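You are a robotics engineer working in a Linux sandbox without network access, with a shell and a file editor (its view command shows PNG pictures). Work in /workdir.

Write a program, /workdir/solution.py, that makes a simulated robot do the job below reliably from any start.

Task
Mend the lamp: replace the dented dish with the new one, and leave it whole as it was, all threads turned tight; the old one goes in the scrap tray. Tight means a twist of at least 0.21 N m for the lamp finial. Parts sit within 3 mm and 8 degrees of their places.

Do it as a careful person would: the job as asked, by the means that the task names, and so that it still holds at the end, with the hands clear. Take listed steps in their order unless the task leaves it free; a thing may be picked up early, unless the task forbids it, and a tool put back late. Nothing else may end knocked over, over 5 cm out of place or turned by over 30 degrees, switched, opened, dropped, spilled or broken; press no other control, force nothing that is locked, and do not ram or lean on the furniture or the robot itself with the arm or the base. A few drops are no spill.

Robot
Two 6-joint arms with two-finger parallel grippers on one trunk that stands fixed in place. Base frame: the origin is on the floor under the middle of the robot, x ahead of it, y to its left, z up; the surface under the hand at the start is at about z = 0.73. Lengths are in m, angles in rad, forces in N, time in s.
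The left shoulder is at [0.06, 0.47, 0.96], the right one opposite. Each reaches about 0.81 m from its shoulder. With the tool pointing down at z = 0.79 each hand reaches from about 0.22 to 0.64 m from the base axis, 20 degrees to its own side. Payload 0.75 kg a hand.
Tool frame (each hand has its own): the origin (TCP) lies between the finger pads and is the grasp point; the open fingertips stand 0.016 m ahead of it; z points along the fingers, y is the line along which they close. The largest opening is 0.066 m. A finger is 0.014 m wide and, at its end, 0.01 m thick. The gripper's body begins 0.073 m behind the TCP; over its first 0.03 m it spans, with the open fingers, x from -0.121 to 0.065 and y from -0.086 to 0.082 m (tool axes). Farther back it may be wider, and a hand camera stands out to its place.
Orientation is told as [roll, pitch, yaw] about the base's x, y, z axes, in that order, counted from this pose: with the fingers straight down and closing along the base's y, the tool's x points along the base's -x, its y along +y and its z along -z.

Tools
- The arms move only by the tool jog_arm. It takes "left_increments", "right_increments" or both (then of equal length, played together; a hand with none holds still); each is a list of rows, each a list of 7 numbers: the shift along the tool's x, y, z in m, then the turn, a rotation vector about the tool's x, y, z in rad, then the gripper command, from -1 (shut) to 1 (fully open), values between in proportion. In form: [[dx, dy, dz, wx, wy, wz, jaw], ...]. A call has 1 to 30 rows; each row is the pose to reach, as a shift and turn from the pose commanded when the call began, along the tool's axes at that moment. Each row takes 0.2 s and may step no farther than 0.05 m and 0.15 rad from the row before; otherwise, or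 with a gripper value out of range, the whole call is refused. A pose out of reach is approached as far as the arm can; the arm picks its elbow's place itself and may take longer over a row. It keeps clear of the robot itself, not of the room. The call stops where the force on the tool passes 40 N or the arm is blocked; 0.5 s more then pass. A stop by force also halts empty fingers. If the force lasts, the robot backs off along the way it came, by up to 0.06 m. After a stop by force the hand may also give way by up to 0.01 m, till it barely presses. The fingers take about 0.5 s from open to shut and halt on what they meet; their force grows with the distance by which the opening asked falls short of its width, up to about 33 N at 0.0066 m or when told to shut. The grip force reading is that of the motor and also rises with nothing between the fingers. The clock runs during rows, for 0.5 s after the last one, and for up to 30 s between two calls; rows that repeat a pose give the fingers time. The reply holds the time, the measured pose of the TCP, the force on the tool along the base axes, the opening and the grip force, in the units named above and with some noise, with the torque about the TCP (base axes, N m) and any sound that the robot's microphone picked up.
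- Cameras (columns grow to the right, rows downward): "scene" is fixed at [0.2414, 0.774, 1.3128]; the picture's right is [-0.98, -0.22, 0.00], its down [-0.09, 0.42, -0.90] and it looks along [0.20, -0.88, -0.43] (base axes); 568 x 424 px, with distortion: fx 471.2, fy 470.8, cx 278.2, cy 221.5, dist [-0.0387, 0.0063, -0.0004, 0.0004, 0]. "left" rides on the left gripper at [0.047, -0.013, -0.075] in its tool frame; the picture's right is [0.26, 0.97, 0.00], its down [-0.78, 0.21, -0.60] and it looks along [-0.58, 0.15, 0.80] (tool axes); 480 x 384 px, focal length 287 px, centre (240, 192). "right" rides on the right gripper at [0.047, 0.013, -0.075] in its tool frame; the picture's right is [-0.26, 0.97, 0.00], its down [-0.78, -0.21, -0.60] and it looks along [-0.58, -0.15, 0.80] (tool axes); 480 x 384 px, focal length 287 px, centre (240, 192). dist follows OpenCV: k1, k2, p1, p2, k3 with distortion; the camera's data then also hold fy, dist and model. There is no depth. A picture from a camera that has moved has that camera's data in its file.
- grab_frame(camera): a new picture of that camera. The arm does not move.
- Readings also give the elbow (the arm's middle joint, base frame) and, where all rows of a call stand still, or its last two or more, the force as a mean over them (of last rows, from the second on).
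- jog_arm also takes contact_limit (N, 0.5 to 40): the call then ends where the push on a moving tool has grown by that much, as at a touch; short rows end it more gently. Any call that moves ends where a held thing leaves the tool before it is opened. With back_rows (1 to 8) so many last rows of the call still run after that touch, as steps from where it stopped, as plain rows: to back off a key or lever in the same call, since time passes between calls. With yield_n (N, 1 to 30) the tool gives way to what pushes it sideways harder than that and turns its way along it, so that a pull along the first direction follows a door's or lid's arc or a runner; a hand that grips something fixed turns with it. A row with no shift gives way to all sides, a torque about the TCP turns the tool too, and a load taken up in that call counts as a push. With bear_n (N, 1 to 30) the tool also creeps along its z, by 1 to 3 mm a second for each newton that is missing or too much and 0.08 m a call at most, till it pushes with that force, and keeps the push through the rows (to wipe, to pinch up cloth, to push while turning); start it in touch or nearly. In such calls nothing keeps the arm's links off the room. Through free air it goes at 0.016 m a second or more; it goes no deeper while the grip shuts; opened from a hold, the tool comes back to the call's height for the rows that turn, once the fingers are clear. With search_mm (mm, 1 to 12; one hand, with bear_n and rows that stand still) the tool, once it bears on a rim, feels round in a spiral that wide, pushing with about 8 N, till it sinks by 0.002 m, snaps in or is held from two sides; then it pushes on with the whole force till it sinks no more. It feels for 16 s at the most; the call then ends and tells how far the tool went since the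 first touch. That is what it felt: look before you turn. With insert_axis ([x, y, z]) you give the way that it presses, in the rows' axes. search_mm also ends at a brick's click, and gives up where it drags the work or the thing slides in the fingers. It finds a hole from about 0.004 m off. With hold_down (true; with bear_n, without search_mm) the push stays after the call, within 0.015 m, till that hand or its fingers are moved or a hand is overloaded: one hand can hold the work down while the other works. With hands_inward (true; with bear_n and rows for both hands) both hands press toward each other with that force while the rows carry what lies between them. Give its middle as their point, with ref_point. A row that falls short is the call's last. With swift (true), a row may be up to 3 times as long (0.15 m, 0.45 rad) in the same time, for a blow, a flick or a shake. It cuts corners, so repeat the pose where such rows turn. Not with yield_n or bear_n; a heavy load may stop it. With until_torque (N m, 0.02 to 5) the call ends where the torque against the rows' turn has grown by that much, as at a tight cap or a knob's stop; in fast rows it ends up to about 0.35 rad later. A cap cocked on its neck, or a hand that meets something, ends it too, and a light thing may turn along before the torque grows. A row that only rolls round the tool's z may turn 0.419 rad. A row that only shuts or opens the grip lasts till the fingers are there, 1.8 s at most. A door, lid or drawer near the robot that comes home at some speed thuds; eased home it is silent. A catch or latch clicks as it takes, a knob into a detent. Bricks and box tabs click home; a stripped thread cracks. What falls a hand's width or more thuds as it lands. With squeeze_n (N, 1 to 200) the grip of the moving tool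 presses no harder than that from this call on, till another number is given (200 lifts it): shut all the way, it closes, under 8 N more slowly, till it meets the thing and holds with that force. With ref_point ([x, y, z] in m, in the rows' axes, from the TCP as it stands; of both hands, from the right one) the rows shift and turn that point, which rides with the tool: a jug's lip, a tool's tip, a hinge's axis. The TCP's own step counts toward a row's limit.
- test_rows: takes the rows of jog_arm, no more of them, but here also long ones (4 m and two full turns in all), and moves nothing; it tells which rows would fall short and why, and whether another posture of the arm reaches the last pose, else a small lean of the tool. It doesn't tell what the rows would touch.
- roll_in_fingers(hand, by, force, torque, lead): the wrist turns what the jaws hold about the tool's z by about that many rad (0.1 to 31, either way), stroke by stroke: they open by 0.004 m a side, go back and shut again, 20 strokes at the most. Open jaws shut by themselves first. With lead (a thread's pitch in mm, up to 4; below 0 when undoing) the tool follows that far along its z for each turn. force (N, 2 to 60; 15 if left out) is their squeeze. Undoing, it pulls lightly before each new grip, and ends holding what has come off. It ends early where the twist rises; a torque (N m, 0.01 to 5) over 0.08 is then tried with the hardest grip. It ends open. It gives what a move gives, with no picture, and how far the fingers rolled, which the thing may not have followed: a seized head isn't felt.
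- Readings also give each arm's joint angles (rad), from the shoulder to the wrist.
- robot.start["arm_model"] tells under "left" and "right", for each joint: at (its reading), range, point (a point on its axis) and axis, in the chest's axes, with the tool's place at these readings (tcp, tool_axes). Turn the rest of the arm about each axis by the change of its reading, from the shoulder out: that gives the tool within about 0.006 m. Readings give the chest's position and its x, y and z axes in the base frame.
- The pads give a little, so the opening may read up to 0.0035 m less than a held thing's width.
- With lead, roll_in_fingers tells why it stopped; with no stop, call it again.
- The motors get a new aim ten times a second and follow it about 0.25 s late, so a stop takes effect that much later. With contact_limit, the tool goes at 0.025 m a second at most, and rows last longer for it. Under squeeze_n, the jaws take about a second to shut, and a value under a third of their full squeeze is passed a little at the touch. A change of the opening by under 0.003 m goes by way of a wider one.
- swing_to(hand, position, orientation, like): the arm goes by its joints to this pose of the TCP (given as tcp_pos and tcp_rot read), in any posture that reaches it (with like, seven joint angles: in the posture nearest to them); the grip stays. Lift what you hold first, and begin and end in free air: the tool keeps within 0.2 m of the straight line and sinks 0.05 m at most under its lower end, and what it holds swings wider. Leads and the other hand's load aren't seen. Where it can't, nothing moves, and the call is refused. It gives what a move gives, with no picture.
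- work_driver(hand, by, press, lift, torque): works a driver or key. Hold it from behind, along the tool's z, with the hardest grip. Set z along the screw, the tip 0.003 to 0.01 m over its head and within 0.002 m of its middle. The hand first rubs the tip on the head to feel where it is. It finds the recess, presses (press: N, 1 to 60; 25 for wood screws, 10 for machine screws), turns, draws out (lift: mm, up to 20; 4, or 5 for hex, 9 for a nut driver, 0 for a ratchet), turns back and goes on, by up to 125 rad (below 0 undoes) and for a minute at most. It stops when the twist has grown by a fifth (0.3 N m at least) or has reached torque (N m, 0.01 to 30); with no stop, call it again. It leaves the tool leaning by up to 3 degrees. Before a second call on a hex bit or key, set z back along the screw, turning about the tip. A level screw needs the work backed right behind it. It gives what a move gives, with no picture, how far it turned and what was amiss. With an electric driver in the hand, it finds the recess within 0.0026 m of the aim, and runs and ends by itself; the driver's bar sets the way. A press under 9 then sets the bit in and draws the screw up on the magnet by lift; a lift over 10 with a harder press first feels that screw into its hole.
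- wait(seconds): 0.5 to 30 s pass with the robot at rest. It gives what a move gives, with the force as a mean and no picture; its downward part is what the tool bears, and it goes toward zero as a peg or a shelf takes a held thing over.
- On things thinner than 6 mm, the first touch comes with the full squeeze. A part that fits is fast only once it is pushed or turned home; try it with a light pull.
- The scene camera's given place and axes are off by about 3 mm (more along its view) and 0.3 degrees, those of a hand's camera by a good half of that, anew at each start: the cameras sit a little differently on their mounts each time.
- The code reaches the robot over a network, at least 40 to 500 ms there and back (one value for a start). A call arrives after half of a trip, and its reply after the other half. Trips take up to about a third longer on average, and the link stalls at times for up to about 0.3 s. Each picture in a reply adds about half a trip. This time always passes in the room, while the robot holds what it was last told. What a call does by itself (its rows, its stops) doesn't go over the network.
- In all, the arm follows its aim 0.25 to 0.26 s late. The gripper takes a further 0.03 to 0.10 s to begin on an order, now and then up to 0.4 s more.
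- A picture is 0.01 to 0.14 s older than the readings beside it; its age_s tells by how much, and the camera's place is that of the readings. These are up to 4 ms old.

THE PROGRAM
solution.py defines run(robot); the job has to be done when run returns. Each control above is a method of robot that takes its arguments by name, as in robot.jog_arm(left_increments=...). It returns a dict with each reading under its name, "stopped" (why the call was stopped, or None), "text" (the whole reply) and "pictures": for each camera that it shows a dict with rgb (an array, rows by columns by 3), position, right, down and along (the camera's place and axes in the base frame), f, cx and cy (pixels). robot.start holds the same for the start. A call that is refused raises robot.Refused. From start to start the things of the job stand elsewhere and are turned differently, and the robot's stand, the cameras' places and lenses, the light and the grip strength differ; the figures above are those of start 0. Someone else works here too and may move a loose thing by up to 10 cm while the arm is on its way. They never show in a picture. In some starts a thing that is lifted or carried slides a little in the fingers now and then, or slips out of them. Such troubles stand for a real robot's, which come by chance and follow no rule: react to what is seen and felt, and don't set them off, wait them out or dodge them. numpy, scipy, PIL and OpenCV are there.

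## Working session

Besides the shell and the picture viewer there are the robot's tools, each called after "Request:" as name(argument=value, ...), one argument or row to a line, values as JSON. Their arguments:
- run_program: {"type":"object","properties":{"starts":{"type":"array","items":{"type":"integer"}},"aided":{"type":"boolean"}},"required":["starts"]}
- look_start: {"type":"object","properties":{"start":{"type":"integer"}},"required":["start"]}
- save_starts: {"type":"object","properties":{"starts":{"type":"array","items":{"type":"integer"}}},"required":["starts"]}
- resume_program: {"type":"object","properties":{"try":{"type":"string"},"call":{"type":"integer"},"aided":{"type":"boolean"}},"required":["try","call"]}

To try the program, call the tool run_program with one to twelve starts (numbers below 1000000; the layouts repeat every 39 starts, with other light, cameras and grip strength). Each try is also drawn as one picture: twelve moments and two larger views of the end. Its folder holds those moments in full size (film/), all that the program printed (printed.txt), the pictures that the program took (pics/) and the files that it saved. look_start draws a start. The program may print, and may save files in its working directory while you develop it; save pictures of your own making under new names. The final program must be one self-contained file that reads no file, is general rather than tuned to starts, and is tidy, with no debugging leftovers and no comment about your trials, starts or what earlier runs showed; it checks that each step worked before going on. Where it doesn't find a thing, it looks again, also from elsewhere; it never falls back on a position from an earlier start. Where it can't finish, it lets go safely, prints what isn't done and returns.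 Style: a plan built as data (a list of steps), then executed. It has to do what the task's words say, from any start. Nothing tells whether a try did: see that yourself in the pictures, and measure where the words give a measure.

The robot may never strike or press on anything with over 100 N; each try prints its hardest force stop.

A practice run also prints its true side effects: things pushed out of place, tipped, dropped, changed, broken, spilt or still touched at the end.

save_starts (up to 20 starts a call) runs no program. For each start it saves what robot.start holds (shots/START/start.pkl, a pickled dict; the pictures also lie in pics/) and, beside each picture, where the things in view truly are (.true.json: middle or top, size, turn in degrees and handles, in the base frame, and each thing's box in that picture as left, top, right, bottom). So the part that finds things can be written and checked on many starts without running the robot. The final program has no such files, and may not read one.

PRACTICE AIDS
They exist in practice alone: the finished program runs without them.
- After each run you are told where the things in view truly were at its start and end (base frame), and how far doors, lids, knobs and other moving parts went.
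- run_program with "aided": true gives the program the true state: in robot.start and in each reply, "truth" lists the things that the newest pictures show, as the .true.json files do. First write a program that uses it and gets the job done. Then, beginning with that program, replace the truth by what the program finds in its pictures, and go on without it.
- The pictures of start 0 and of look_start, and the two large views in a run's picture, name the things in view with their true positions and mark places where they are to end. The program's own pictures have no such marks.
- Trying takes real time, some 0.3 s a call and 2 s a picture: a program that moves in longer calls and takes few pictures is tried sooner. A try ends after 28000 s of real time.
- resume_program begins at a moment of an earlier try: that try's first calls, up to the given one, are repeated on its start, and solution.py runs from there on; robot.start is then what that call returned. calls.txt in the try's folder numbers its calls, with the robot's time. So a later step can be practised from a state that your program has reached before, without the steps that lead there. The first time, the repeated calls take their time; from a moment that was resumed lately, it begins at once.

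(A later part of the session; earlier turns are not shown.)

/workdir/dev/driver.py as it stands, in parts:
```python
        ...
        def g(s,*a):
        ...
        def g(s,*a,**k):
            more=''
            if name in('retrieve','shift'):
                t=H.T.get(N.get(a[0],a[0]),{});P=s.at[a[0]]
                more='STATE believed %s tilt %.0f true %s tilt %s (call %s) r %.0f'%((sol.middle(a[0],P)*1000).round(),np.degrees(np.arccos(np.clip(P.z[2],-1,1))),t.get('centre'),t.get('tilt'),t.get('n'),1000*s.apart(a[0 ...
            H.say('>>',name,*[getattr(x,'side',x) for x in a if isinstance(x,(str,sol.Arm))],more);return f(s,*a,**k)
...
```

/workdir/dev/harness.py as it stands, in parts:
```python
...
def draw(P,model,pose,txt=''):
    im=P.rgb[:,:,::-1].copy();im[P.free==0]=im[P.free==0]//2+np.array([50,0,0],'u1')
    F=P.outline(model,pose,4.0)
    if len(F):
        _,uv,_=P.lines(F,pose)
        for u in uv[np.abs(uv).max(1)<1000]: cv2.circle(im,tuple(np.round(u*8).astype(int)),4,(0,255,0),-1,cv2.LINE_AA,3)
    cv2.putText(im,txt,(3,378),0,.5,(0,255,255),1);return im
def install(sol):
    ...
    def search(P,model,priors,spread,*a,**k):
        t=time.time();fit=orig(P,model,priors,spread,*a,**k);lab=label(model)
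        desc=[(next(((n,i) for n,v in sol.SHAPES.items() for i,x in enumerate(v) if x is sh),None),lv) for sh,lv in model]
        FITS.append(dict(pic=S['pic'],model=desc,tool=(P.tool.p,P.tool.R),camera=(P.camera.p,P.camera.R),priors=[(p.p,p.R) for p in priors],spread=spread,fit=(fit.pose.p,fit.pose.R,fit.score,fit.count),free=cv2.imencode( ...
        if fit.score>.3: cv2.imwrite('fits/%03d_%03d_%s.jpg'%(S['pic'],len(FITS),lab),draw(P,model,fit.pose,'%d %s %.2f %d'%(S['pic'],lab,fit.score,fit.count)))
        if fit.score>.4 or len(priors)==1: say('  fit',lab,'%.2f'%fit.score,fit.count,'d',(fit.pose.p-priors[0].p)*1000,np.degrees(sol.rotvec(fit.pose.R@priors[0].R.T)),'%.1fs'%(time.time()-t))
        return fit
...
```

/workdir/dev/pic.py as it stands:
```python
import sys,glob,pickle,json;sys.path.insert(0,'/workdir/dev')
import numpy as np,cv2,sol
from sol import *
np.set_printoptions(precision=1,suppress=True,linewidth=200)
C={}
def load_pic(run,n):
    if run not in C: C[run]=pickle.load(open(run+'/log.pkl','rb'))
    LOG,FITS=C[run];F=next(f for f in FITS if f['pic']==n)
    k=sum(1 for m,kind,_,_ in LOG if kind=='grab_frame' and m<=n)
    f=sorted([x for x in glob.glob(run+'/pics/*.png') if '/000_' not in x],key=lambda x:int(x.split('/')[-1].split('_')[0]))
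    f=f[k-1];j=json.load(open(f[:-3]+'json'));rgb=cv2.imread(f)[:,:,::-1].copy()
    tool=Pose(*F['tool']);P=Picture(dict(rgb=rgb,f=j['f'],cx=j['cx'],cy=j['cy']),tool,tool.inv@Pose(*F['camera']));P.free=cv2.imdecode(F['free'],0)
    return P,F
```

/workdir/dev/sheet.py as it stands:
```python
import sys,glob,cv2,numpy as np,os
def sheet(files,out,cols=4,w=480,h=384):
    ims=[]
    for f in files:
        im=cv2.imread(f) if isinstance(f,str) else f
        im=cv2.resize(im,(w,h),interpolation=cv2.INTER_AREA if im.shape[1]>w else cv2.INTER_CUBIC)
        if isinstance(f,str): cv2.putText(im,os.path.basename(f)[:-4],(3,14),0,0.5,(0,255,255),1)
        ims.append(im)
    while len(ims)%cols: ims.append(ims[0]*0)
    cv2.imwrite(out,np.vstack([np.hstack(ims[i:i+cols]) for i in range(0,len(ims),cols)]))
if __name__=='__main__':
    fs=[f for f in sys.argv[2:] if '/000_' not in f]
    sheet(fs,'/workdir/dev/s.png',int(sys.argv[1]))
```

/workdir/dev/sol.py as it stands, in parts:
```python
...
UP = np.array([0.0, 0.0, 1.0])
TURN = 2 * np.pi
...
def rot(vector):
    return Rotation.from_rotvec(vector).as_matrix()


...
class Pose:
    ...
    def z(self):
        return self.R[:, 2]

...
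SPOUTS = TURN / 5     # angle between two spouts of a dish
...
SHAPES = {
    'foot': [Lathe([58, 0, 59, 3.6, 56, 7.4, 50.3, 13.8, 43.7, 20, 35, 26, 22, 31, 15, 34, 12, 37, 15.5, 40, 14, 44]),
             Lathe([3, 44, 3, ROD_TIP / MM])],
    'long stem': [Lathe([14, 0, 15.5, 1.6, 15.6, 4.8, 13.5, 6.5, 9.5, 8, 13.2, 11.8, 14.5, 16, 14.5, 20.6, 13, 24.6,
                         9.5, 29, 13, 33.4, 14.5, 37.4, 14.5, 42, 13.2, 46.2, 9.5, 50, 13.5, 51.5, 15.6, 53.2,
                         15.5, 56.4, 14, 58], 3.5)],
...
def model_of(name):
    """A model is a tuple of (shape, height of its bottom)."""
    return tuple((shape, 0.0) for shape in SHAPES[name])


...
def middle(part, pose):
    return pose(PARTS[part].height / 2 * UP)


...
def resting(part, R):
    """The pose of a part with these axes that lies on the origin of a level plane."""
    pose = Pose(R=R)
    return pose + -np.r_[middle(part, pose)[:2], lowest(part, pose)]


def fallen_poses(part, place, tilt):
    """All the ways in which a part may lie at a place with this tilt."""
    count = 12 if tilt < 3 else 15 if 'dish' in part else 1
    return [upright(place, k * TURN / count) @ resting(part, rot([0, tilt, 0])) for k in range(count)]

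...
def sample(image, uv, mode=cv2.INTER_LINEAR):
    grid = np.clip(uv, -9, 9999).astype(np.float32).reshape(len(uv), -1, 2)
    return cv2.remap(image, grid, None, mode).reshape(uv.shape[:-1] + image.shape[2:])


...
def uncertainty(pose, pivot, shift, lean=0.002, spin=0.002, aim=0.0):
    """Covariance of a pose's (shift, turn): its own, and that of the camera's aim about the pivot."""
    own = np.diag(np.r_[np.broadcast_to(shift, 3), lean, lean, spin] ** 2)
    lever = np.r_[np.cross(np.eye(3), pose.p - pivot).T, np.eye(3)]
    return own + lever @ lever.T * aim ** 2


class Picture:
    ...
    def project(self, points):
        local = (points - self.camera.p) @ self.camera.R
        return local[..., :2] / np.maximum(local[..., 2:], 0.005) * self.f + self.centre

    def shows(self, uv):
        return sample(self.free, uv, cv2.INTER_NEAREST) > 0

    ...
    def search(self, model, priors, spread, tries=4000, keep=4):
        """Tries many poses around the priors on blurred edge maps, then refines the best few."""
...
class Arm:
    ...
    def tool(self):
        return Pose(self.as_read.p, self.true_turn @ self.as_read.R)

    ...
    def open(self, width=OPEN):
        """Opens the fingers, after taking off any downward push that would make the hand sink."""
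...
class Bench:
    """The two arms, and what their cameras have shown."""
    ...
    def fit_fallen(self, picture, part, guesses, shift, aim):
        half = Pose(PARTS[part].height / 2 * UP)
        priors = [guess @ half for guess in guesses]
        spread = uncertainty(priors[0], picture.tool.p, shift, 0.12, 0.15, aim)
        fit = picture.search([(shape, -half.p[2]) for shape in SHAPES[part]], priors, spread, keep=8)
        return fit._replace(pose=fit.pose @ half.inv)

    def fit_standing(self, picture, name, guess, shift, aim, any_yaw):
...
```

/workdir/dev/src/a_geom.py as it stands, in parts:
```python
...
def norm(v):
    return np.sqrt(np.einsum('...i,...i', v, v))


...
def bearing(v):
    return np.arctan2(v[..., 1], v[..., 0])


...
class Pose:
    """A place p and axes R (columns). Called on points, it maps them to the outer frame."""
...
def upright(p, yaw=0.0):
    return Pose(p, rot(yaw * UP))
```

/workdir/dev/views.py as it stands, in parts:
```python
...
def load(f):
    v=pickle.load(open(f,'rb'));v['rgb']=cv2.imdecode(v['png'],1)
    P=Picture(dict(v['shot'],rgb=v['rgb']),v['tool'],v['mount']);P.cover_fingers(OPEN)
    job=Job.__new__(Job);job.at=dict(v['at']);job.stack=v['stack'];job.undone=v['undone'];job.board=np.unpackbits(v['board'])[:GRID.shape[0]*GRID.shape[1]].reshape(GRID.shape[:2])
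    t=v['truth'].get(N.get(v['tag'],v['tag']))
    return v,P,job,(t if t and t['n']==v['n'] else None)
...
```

```bash
cd /workdir; ls -t dev/*.py | head -30; grep -n "INJECTED\|PRINT\|>>\|seen" runs/038_start169/dev.txt | sed -n '/INJECTED/,$p' | head -60 | cut -c1-200; cat dev/allpics.py
```

```text
dev/yawerr.py
dev/yaws.py
dev/sol.py
dev/allpics.py
dev/mockrec2.py
dev/mock.py
dev/round_eval.py
dev/walk.py
dev/probe_drop.py
dev/tr2.py
dev/driver.py
dev/mockrec.py
dev/feas.py
dev/slipstat.py
dev/exp5.py
dev/pic.py
dev/tight.py
dev/views.py
dev/exp4.py
dev/harness.py
dev/turns.py
dev/exp3.py
dev/catch.py
dev/sum.py
dev/exp2.py
dev/exp1.py
dev/leans.py
dev/rel.py
dev/tr.py
dev/ev_spot.py
100:179   423 INJECTED slip .0, 0.0, 0.0], [0.0, 1.0, 0.0], [0.0, 0.0, 1.0]] heard: thud
102:180   423 PRINT Could not lay the dented dish in the tray: the dented dish slipped out of the fingers
103:185   433 >> review_top dented dish 
104:187   445 >> check_top right dented dish 
106:188   445  seen r lamp [398.3 -61.  748.6] err [-0.7 -7.   3.1] E [-2.9 -5.5 -0. ]
107:188   445 >> find right dented dish 
111:189   445  seen r dented dish [339.3 -13.4 785.5] err [ 2.3  0.6 33.5] E [-2.9 -5.5 -0. ]
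112:189   445 >> inspect right dented dish 
113:191   467  seen r dented dish [332.1 -27.8 784.6] err [ -4.9 -13.8  32.6] E [-2.9 -5.5 -0. ]
114:191   467 >> retrieve dented dish STATE believed [338. -32. 766.] tilt 157 true [0.337, -0.014, 0.772] tilt 25 (call 191) r 74
115:191   467 >> retrieve collar STATE believed [ 332. -407.  757.] tilt 0 true [0.331, -0.407, 0.754] tilt 0 (call 191) r 352
116:191   467 >> retrieve finial STATE believed [ 442. -362.  773.] tilt 0 true [0.44, -0.363, 0.771] tilt 0 (call 191) r 305
117:191   467 >> retrieve new dish STATE believed [ 334. -257.  769.] tilt 0 true [0.369, -0.245, 0.765] tilt 0 (call 191) r 206
118:191   467 >> retrieve short stem STATE believed [ 483. -238.  767.] tilt 0 true [0.482, -0.236, 0.763] tilt 0 (call 191) r 196
121:193   484  seen r tray [382.9 129.6 743. ] err [ 15.9 -19.4  -2. ] E [-2.7 -6.7 -0.1]
123:195   486  seen r tray [381.5 130.  742.2] err [ 14.5 -19.   -2.8] E [-2.8 -6.5 -0.1]
124:195   486 >> pick right dented dish 
126:197   494 >> find right dented dish 
130:198   494  seen r dented dish [ 394.7 -131.4  802.7] err [  57.7 -117.4   50.7] E [-2.9 -5.5 -0. ]
131:198   494 >> inspect right dented dish 
138:202   536  seen r dented dish [ 367.7 -263.1  755.7] err [  30.7 -249.1    3.7] E [-2.9 -6.2 -0.1]
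139:202   536 >> inspect right dented dish 
144:204   553  seen r dented dish [ 370.8 -248.7  752.2] err [  33.8 -234.7    0.2] E [-3.3 -4.8 -0. ]
146:207   572  seen r dented dish [ 374.8 -240.6  754.3] err [  37.8 -226.6    2.3] E [-3.1 -3.6  0. ]
148:210   577  seen r dented dish [ 373.5 -242.4  753.8] err [  36.5 -228.4    1.8] E [-2.8 -3.9  0. ]
153:218   602 >> set_down right 
154:227   619 >> inspect right dented dish 
159:229   622  seen r dented dish [385.7 124.8 750.4] err [ 48.7 138.8  -1.6] E [-2.9 -6.5 -0.1]
161:231   632  seen r tray [375.6 127.2 742.3] err [  8.6 -21.8  -2.7] E [-2.1 -7.  -0.1]
163:232   632  seen r dented dish [369.3 119.1 758.4] err [ 32.3 133.1   6.4] E [-1.7 -6.  -0.1]
165:232   632 >> set_aside new dish
167:234   642  seen r lamp [396.7 -61.1 748.4] err [-2.3 -7.1  2.9] E [-3.2 -5.4 -0. ]
169:236   645  seen r lamp [397.2 -60.8 747.3] err [-1.8 -6.8  1.8] E [-3.2 -5.2 -0. ]
170:236   645 >> pick right new dish 
172:238   653 >> find right new dish 
177:250   688  seen l new dish [335.  -24.1 742.7] err [ -42.  -168.1   -6.3] E [1.9 1.7 0. ]
178:251   694 PRINT Could not put on the new dish: there is no way to carry the new dish
179:255   698 >> retrieve dented dish STATE believed [369. 119. 778.] tilt 0 true [0.337, -0.014, 0.772] tilt 25 (call 255) r 182
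180:255   698 >> retrieve collar STATE believed [ 332. -407.  757.] tilt 0 true [0.331, -0.407, 0.754] tilt 0 (call 255) r 352
181:255   698 >> retrieve finial STATE believed [ 442. -362.  773.] tilt 0 true [0.44, -0.363, 0.771] tilt 0 (call 255) r 305
182:255   698 >> retrieve new dish STATE believed [335. -24. 763.] tilt 0 true [0.377, 0.144, 0.769] tilt 0 (call 255) r 72
183:255   698 >> retrieve short stem STATE believed [ 483. -238.  767.] tilt 0 true [0.482, -0.236, 0.763] tilt 0 (call 255) r 196
185:255   698 >> set_aside new dish
186:255   698 >> pick right new dish 
188:257   716 >> find right new dish 
193:269   750  seen l new dish [327.4 -24.8 744. ] err [ -49.6 -168.8   -5. ] E [ 1.7  2.7 -0. ]
195:272   763 >> find right new dish 
200:284   796  seen l new dish [323.4 -26.8 743.3] err [ -53.6 -170.8   -5.7] E [ 1.5  3.2 -0. ]
202:288   813 >> find right new dish 
207:301   852  seen l new dish [319.  -27.6 744.6] err [ -58.  -171.6   -4.4] E [ 1.3  3.7 -0. ]
209:305   869 >> find right new dish 
213:318   909  seen l new dish [321.6 -27.7 743.6] err [ -55.4 -171.7   -5.4] E [ 1.3  3.4 -0. ]
215:322   927 >> find right new dish 
219:335   966  seen l new dish [319.1 -29.5 744.1] err [ -57.9 -173.5   -4.9] E [ 1.1  3.8 -0.1]
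220:336   972 PRINT Could not put on the new dish: the new dish could not be made out
221:340   976 >> retrieve dented dish STATE believed [369. 119. 778.] tilt 0 true [0.337, -0.014, 0.772] tilt 25 (call 340) r 182
222:340   976 >> retrieve collar STATE believed [ 332. -407.  757.] tilt 0 true [0.331, -0.407, 0.754] tilt 0 (call 340) r 352
223:340   976 >> retrieve finial STATE believed [ 442. -362.  773.] tilt 0 true [0.44, -0.363, 0.771] tilt 0 (call 340) r 305
224:340   976 >> retrieve new dish STATE believed [319. -29. 764.] tilt 0 true [0.377, 0.144, 0.769] tilt 0 (call 340) r 84
225:340   976 >> retrieve short stem STATE believed [ 483. -238.  767.] tilt 0 true [0.482, -0.236, 0.763] tilt 0 (call 340) r 196
import sys,pickle,glob,json;sys.path.insert(0,'/workdir/dev')
from pic import *
from sheet import sheet
def show(run,want,point=None,cols=5):
    LOG,F=pickle.load(open(run+'/log.pkl','rb'))
    files=sorted([x for x in glob.glob(run+'/pics/*.png') if '/000_' not in x],key=lambda x:int(x.split('/')[-1].split('_')[0]))
    ims=[]
    for f,n in zip(files,[n for n,k,kw,r in LOG if k=='grab_frame']):
        if not want(n): continue
        j=json.load(open(f[:-3]+'json'));im=cv2.imread(f)
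        if point is not None:
            l=camera_pose(j).inv(point);uv=l[:2]/max(l[2],.01)*j['f']+[j['cx'],j['cy']];cv2.circle(im,tuple(np.round(uv).astype(int)),35,(0,255,0),1)
        cv2.putText(im,'%d %s'%(n,f.split('_')[-1][0]),(3,18),0,.7,(0,255,255),2);ims.append(im)
    sheet(ims,'dev/s.png',cols,400,320)
if __name__=='__main__':
    show(sys.argv[1],eval('lambda n:'+sys.argv[2]),np.array(eval(sys.argv[3])) if len(sys.argv)>3 else None)
```

```bash
cd /workdir; python dev/allpics.py runs/038_start169 "186<n<205" ; cat dev/pic.py; cat dev/round_eval.py
```

```text
import sys,glob,pickle,json;sys.path.insert(0,'/workdir/dev')
import numpy as np,cv2,sol
from sol import *
np.set_printoptions(precision=1,suppress=True,linewidth=200)
C={}
def load_pic(run,n):
    if run not in C: C[run]=pickle.load(open(run+'/log.pkl','rb'))
    LOG,FITS=C[run];F=next(f for f in FITS if f['pic']==n)
    k=sum(1 for m,kind,_,_ in LOG if kind=='grab_frame' and m<=n)
    f=sorted([x for x in glob.glob(run+'/pics/*.png') if '/000_' not in x],key=lambda x:int(x.split('/')[-1].split('_')[0]))
    f=f[k-1];j=json.load(open(f[:-3]+'json'));rgb=cv2.imread(f)[:,:,::-1].copy()
    tool=Pose(*F['tool']);P=Picture(dict(rgb=rgb,f=j['f'],cx=j['cx'],cy=j['cy']),tool,tool.inv@Pose(*F['camera']));P.free=cv2.imdecode(F['free'],0)
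    return P,F
import sys,glob,pickle,json;sys.path.insert(0,'/workdir/dev')
from pic import *
import pic
N={'new dish':'dish','dented dish':'dented dish','short stem':'short stem','collar':'lotus collar','finial':'lamp finial'}
rows=[]
for run in sorted(glob.glob('runs/03[2346]_*')):
    pic.C.clear();LOG,FITS=pickle.load(open(run+'/log.pkl','rb'));pic.C[run]=(LOG,FITS);cache={}
    truth={};at={}
    for n,k,kw,r in LOG:
        for t in r.get('truth',[]):
            if 'centre' in t: truth[t['name']]=t
        at[n]=dict(truth)
    for i,F in enumerate(FITS):
        names={d[0][0] for d in F['model'] if d[0]}
        if not names or not names<=set(N) or F['fit'][2]<.36: continue
        name='new dish' if 'new dish' in names else names.pop()
        if np.sqrt(F['spread'][1,1])<.0035 and np.sqrt(F['spread'][3,3])>0.012 and np.sqrt(F['spread'][3,3])<.1 and len(F['priors'])==1 and norm(F['fit'][0]-F['tool'][0])<.07: continue
        if norm(F['fit'][0]-F['tool'][0])<.06: continue
        t=at.get(F['pic'],{}).get(N[name])
        if not t: continue
        if F['pic'] not in cache: cache={F['pic']:load_pic(run,F['pic'])[0]}
        P=cache[F['pic']];P.free=cv2.imdecode(F['free'],0);P.tool=Pose(*F['tool']);P.camera=Pose(*F['camera'])
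        model=[(SHAPES[d[0]][d[1]],lv) for d,lv in F['model']];pose=Pose(*F['fit'][:2])
        c=pose((model[0][1]+PARTS[name].height/2)*UP)
        e=P.outline(model,pose)
        if len(e)<8: continue
        _,offset,sure,redder,shown=P.match(e,pose,2);_,uv,nr=P.lines(e,pose)
        good=shown*sure*np.exp(-.5*(offset/.9)**2);sil=e[:,6:9].any(1)
        sec=(np.round(bearing(nr)/(TURN/6))%6).astype(int)
        a=[good[sil&shown&(sec==s)].sum()/max((sil&shown&(sec==s)).sum(),2) for s in range(6)]
        merit=good@(1+.8*redder)-.25*shown.sum()
        rows.append((run,F['pic'],i+1,name,norm(c-t['centre']),F['fit'][2],int(shown.sum()),merit,np.mean(a),good@redder/max((sil&shown).sum(),1),np.degrees(np.arccos(np.clip(pose.z[2],-1,1))),t.get('tilt',0),shown.mean()))
pickle.dump(rows,open('dev/round_rows.pkl','wb'))
```

View /workdir/dev/s.png

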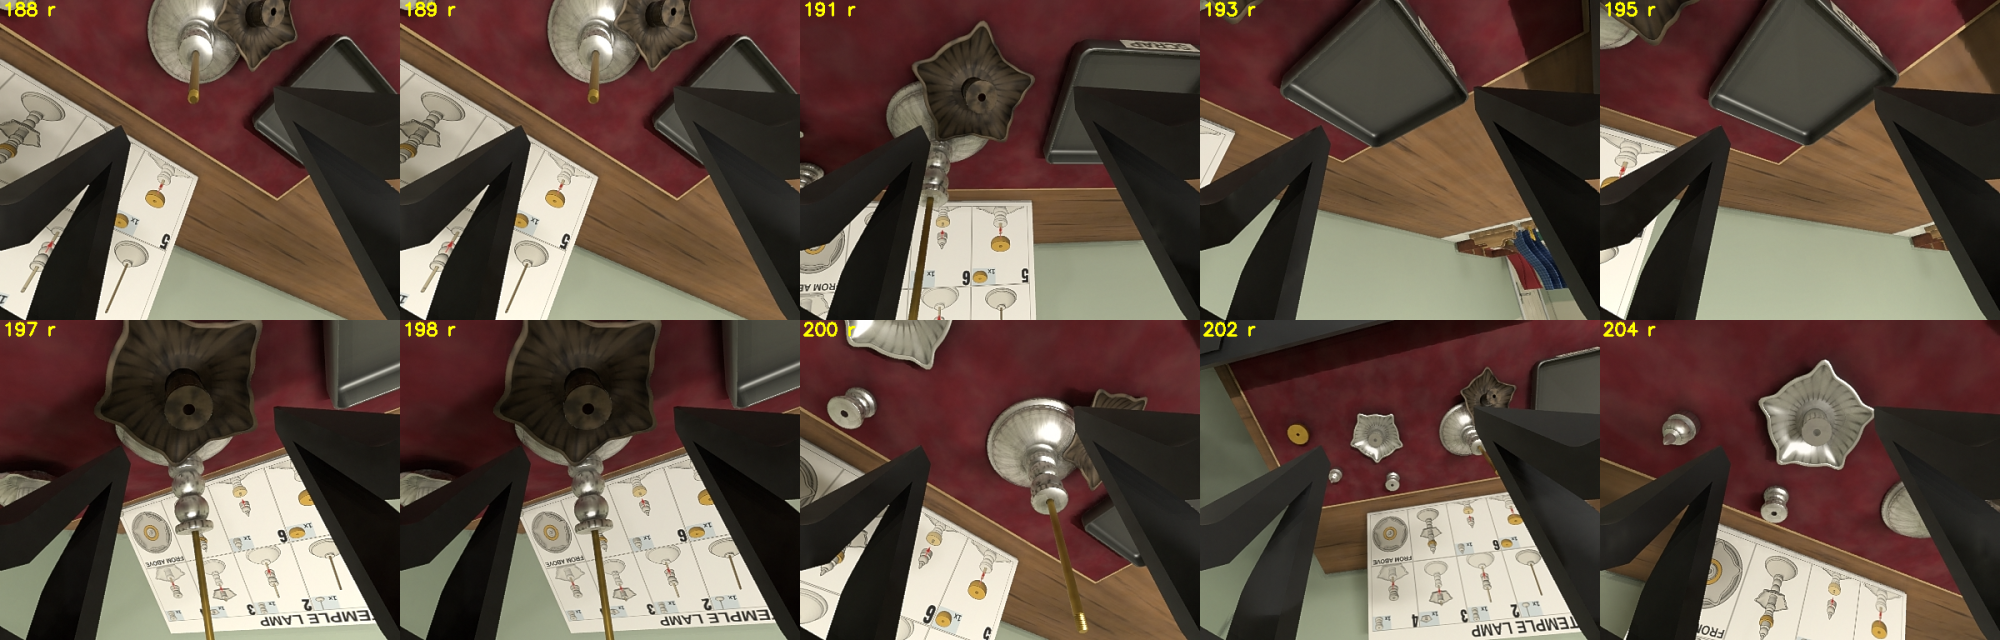

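```bash
cd /workdir; cat > dev/bright_eval.py <<'EOF'
import sys,glob,pickle,json;sys.path.insert(0,'/workdir/dev')
from pic import *
import pic
rows=[]
for run in sorted(glob.glob('runs/03[2-8]_*')):
    try: pic.C.clear();LOG,FITS=pickle.load(open(run+'/log.pkl','rb'))
    except Exception: continue
    pic.C[run]=(LOG,FITS);done=set()
    for F in FITS:
        names={d[0][0] for d in F['model'] if d[0]}
        if not names or not names<={'new dish','dented dish'} or F['fit'][2]<.5 or F['fit'][3]<60 or F['pic'] in done: continue
        pose=Pose(*F['fit'][:2])
        c=[t for m,t in F['truth'].items() if m in('dish','dented dish') and t['n']==F['pic']]
        if not c: continue
        t=min(c,key=lambda t:norm(t['centre']-pose(.02*UP)))
        if norm(t['centre']-pose(.02*UP))>.05: continue
        done.add(F['pic']);P=load_pic(run,F['pic'])[0];P.free=cv2.imdecode(F['free'],0);P.camera=Pose(*F['camera'])
        uv=P.project(pose(SHAPES['new dish'][1].cloud*[.7,.7,.6]));ok=P.shows(uv)
        if ok.sum()<5: continue
        col=np.median(sample(P.rgb.astype('f4'),uv)[ok],0);board=np.median(P.rgb[P.red>.9],0)
        rows.append((t['name'],run[5:],F['pic'],t.get('tilt',0),*col,*board))
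pickle.dump(rows,open('dev/bright_rows.pkl','wb'))
for name in('dish','dented dish'):
    R=[r for r in rows if r[0]==name];A=np.array([r[3:] for r in R],float)
    q=[0,1,5,50,95,99,100];np.set_printoptions(precision=2)
    print(name,len(R),'green',np.percentile(A[:,2],q),'\n  green/boardred',np.percentile(A[:,2]/A[:,4],q),'\n  red/boardred',np.percentile(A[:,1]/A[:,4],q),'\n board',np.percentile(A[:,4],q))
    k=np.argsort(A[:,1]/A[:,4]);print([R[i][1:4] for i in (k[:5] if name=='dish' else k[-5:])])
EOF
time python dev/bright_eval.py
```

```text
dish 465 green [ 97.28 114.9  125.35 150.55 180.45 204.89 228.97] 
  green/boardred [1.14 1.2  1.29 1.5  1.74 2.   3.12] 
  red/boardred [1.2  1.25 1.35 1.55 1.79 2.05 3.23] 
 board [ 47.    68.64  79.   103.   125.   136.   142.  ]
[('036_start161', 192, 1), ('036_start164', 396, 0), ('036_start161', 187, 0), ('036_start166', 213, 0), ('036_start161', 182, 0)]
dented dish 287 green [ 25.91  27.6   32.54  50.3   76.57  90.1  108.93] 
  green/boardred [0.18 0.27 0.34 0.48 0.63 0.74 0.97] 
  red/boardred [0.21 0.34 0.4  0.57 0.75 0.89 1.14] 
 board [ 56.5   64.74  78.   105.   145.7  171.7  180.  ]
[('038_start169', 677, 25), ('036_start130', 205, 0), ('033_start13', 217, 0), ('036_start130', 198, 1), ('033_start13', 230, 0)]
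real	0m35.224s
user	0m31.045s
sys	0m2.666s
```

```bash
cd /workdir; cp -r dev/src dev/src_bak9; cat > dev/lean_eval.py <<'EOF'
import sys,glob,pickle,json,time;sys.path.insert(0,'/workdir/dev')
from pic import *
import pic,harness as H
from sheet import sheet
run='runs/038_start169';ims=[]
B=Bench.__new__(Bench);B.astray={'dented dish'};B.stack=['foot','long stem'];B.undone=0
def tilt(p): return np.degrees(np.arccos(np.clip(p.z[2],-1,1)))
for n,guess in((189,[.339,-.0134,.745]),(191,[.339,-.0134,.745]),(197,[.338,-.032,.745]),(204,[.37,-.25,.745])):
    P,F=load_pic(run,n);name='dented dish';model=model_of(name);g=upright(guess)
    def rep(tag,f,t):
        print(n,tag,'%.2f'%f.score,f.count,'merit %.0f'%f.merit,middle(name,f.pose)*1000,'tilt %.0f dir %.0f'%(tilt(f.pose),np.degrees(bearing(f.pose.z))),'%.1fs'%(time.time()-t));ims.append(H.draw(P,model,f.pose,'%d %s %.2f'%(n,tag,f.score)))
    t=time.time();rep('stand',B.fit_standing(P,name,g,[.02,.02,.006],.035,True),t)
    t=time.time();rep('flip',B.fit_fallen(P,name,fallen_poses(name,g.p,np.pi),[.02,.02,.006],.035),t)
    t=time.time();rep('slope',B.fit_fallen(P,name,fallen_poses(name,g.p,.4),[.02,.02,.006],.035),t)
    t=time.time()
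    gs=[upright(g.p,a)@resting(name,rot([0,.35,0])@rot((s-a)*UP)) for a in np.arange(6)*TURN/6 for s in np.arange(4)*SPOUTS/4]
    rep('slope4',B.fit_fallen(P,name,gs,[.02,.02,.006],.035),t)
    t=time.time()
    gs=[upright(g.p+.007*UP,s) for s in np.arange(6)*SPOUTS/6]
    sp=uncertainty(gs[0],P.tool.p,[.02,.02,.006],.25,.08,.035)
    rep('loose',P.search(model,gs,sp,4000,8),t)
sheet(ims,'dev/s.png',5,400,320)
EOF
python dev/lean_eval.py
```

```text
189 stand 0.30 144 merit 15 [342.7 -17.7 767.1] tilt 1 dir -37 0.4s
189 flip 0.42 94 merit 26 [341.7 -13.9 766. ] tilt 173 dir -13 1.1s
189 slope 0.75 147 merit 93 [338.9 -16.1 775.5] tilt 25 dir 146 1.3s
189 slope4 0.58 147 merit 59 [339.2 -17.  777. ] tilt 26 dir 144 2.4s
189 loose 0.56 146 merit 57 [339.  -16.3 775.1] tilt 26 dir 144 0.7s
191 stand 0.23 311 merit 7 [332.6 -35.6 769.1] tilt 1 dir 104 0.4s
191 flip 0.33 186 merit 38 [337.8 -34.8 766.1] tilt 172 dir -3 1.3s
191 slope 0.78 304 merit 207 [334.5 -33.  772.4] tilt 25 dir 141 1.7s
191 slope4 0.52 304 merit 106 [334.8 -33.3 772.4] tilt 26 dir 141 3.1s
191 loose 0.52 303 merit 106 [334.7 -33.3 772.5] tilt 26 dir 140 1.0s
197 stand 0.19 393 merit -12 [345.8 -45.2 779.1] tilt 3 dir 92 0.4s
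197 flip 0.27 212 merit 23 [336.9 -34.1 759.7] tilt 178 dir 135 1.6s
197 slope 0.69 395 merit 210 [336.4 -34.8 767.1] tilt 26 dir 142 1.3s
197 slope4 0.44 383 merit 85 [335.4 -34.7 769.2] tilt 29 dir 140 2.3s
197 loose 0.44 383 merit 85 [335.4 -34.7 769.2] tilt 29 dir 140 0.8s
204 stand 0.63 293 merit 155 [ 374.2 -247.6  773.4] tilt 2 dir -158 0.5s
204 flip 0.55 179 merit 101 [ 375.2 -247.2  773.8] tilt 175 dir 28 1.2s
204 slope 0.60 297 merit 145 [ 373.4 -248.3  775.2] tilt 1 dir -163 1.6s
204 slope4 0.62 288 merit 150 [ 375.  -247.2  772.1] tilt 2 dir -155 3.0s
204 loose 0.60 294 merit 150 [ 375.  -247.4  772.8] tilt 3 dir -164 1.0s
```

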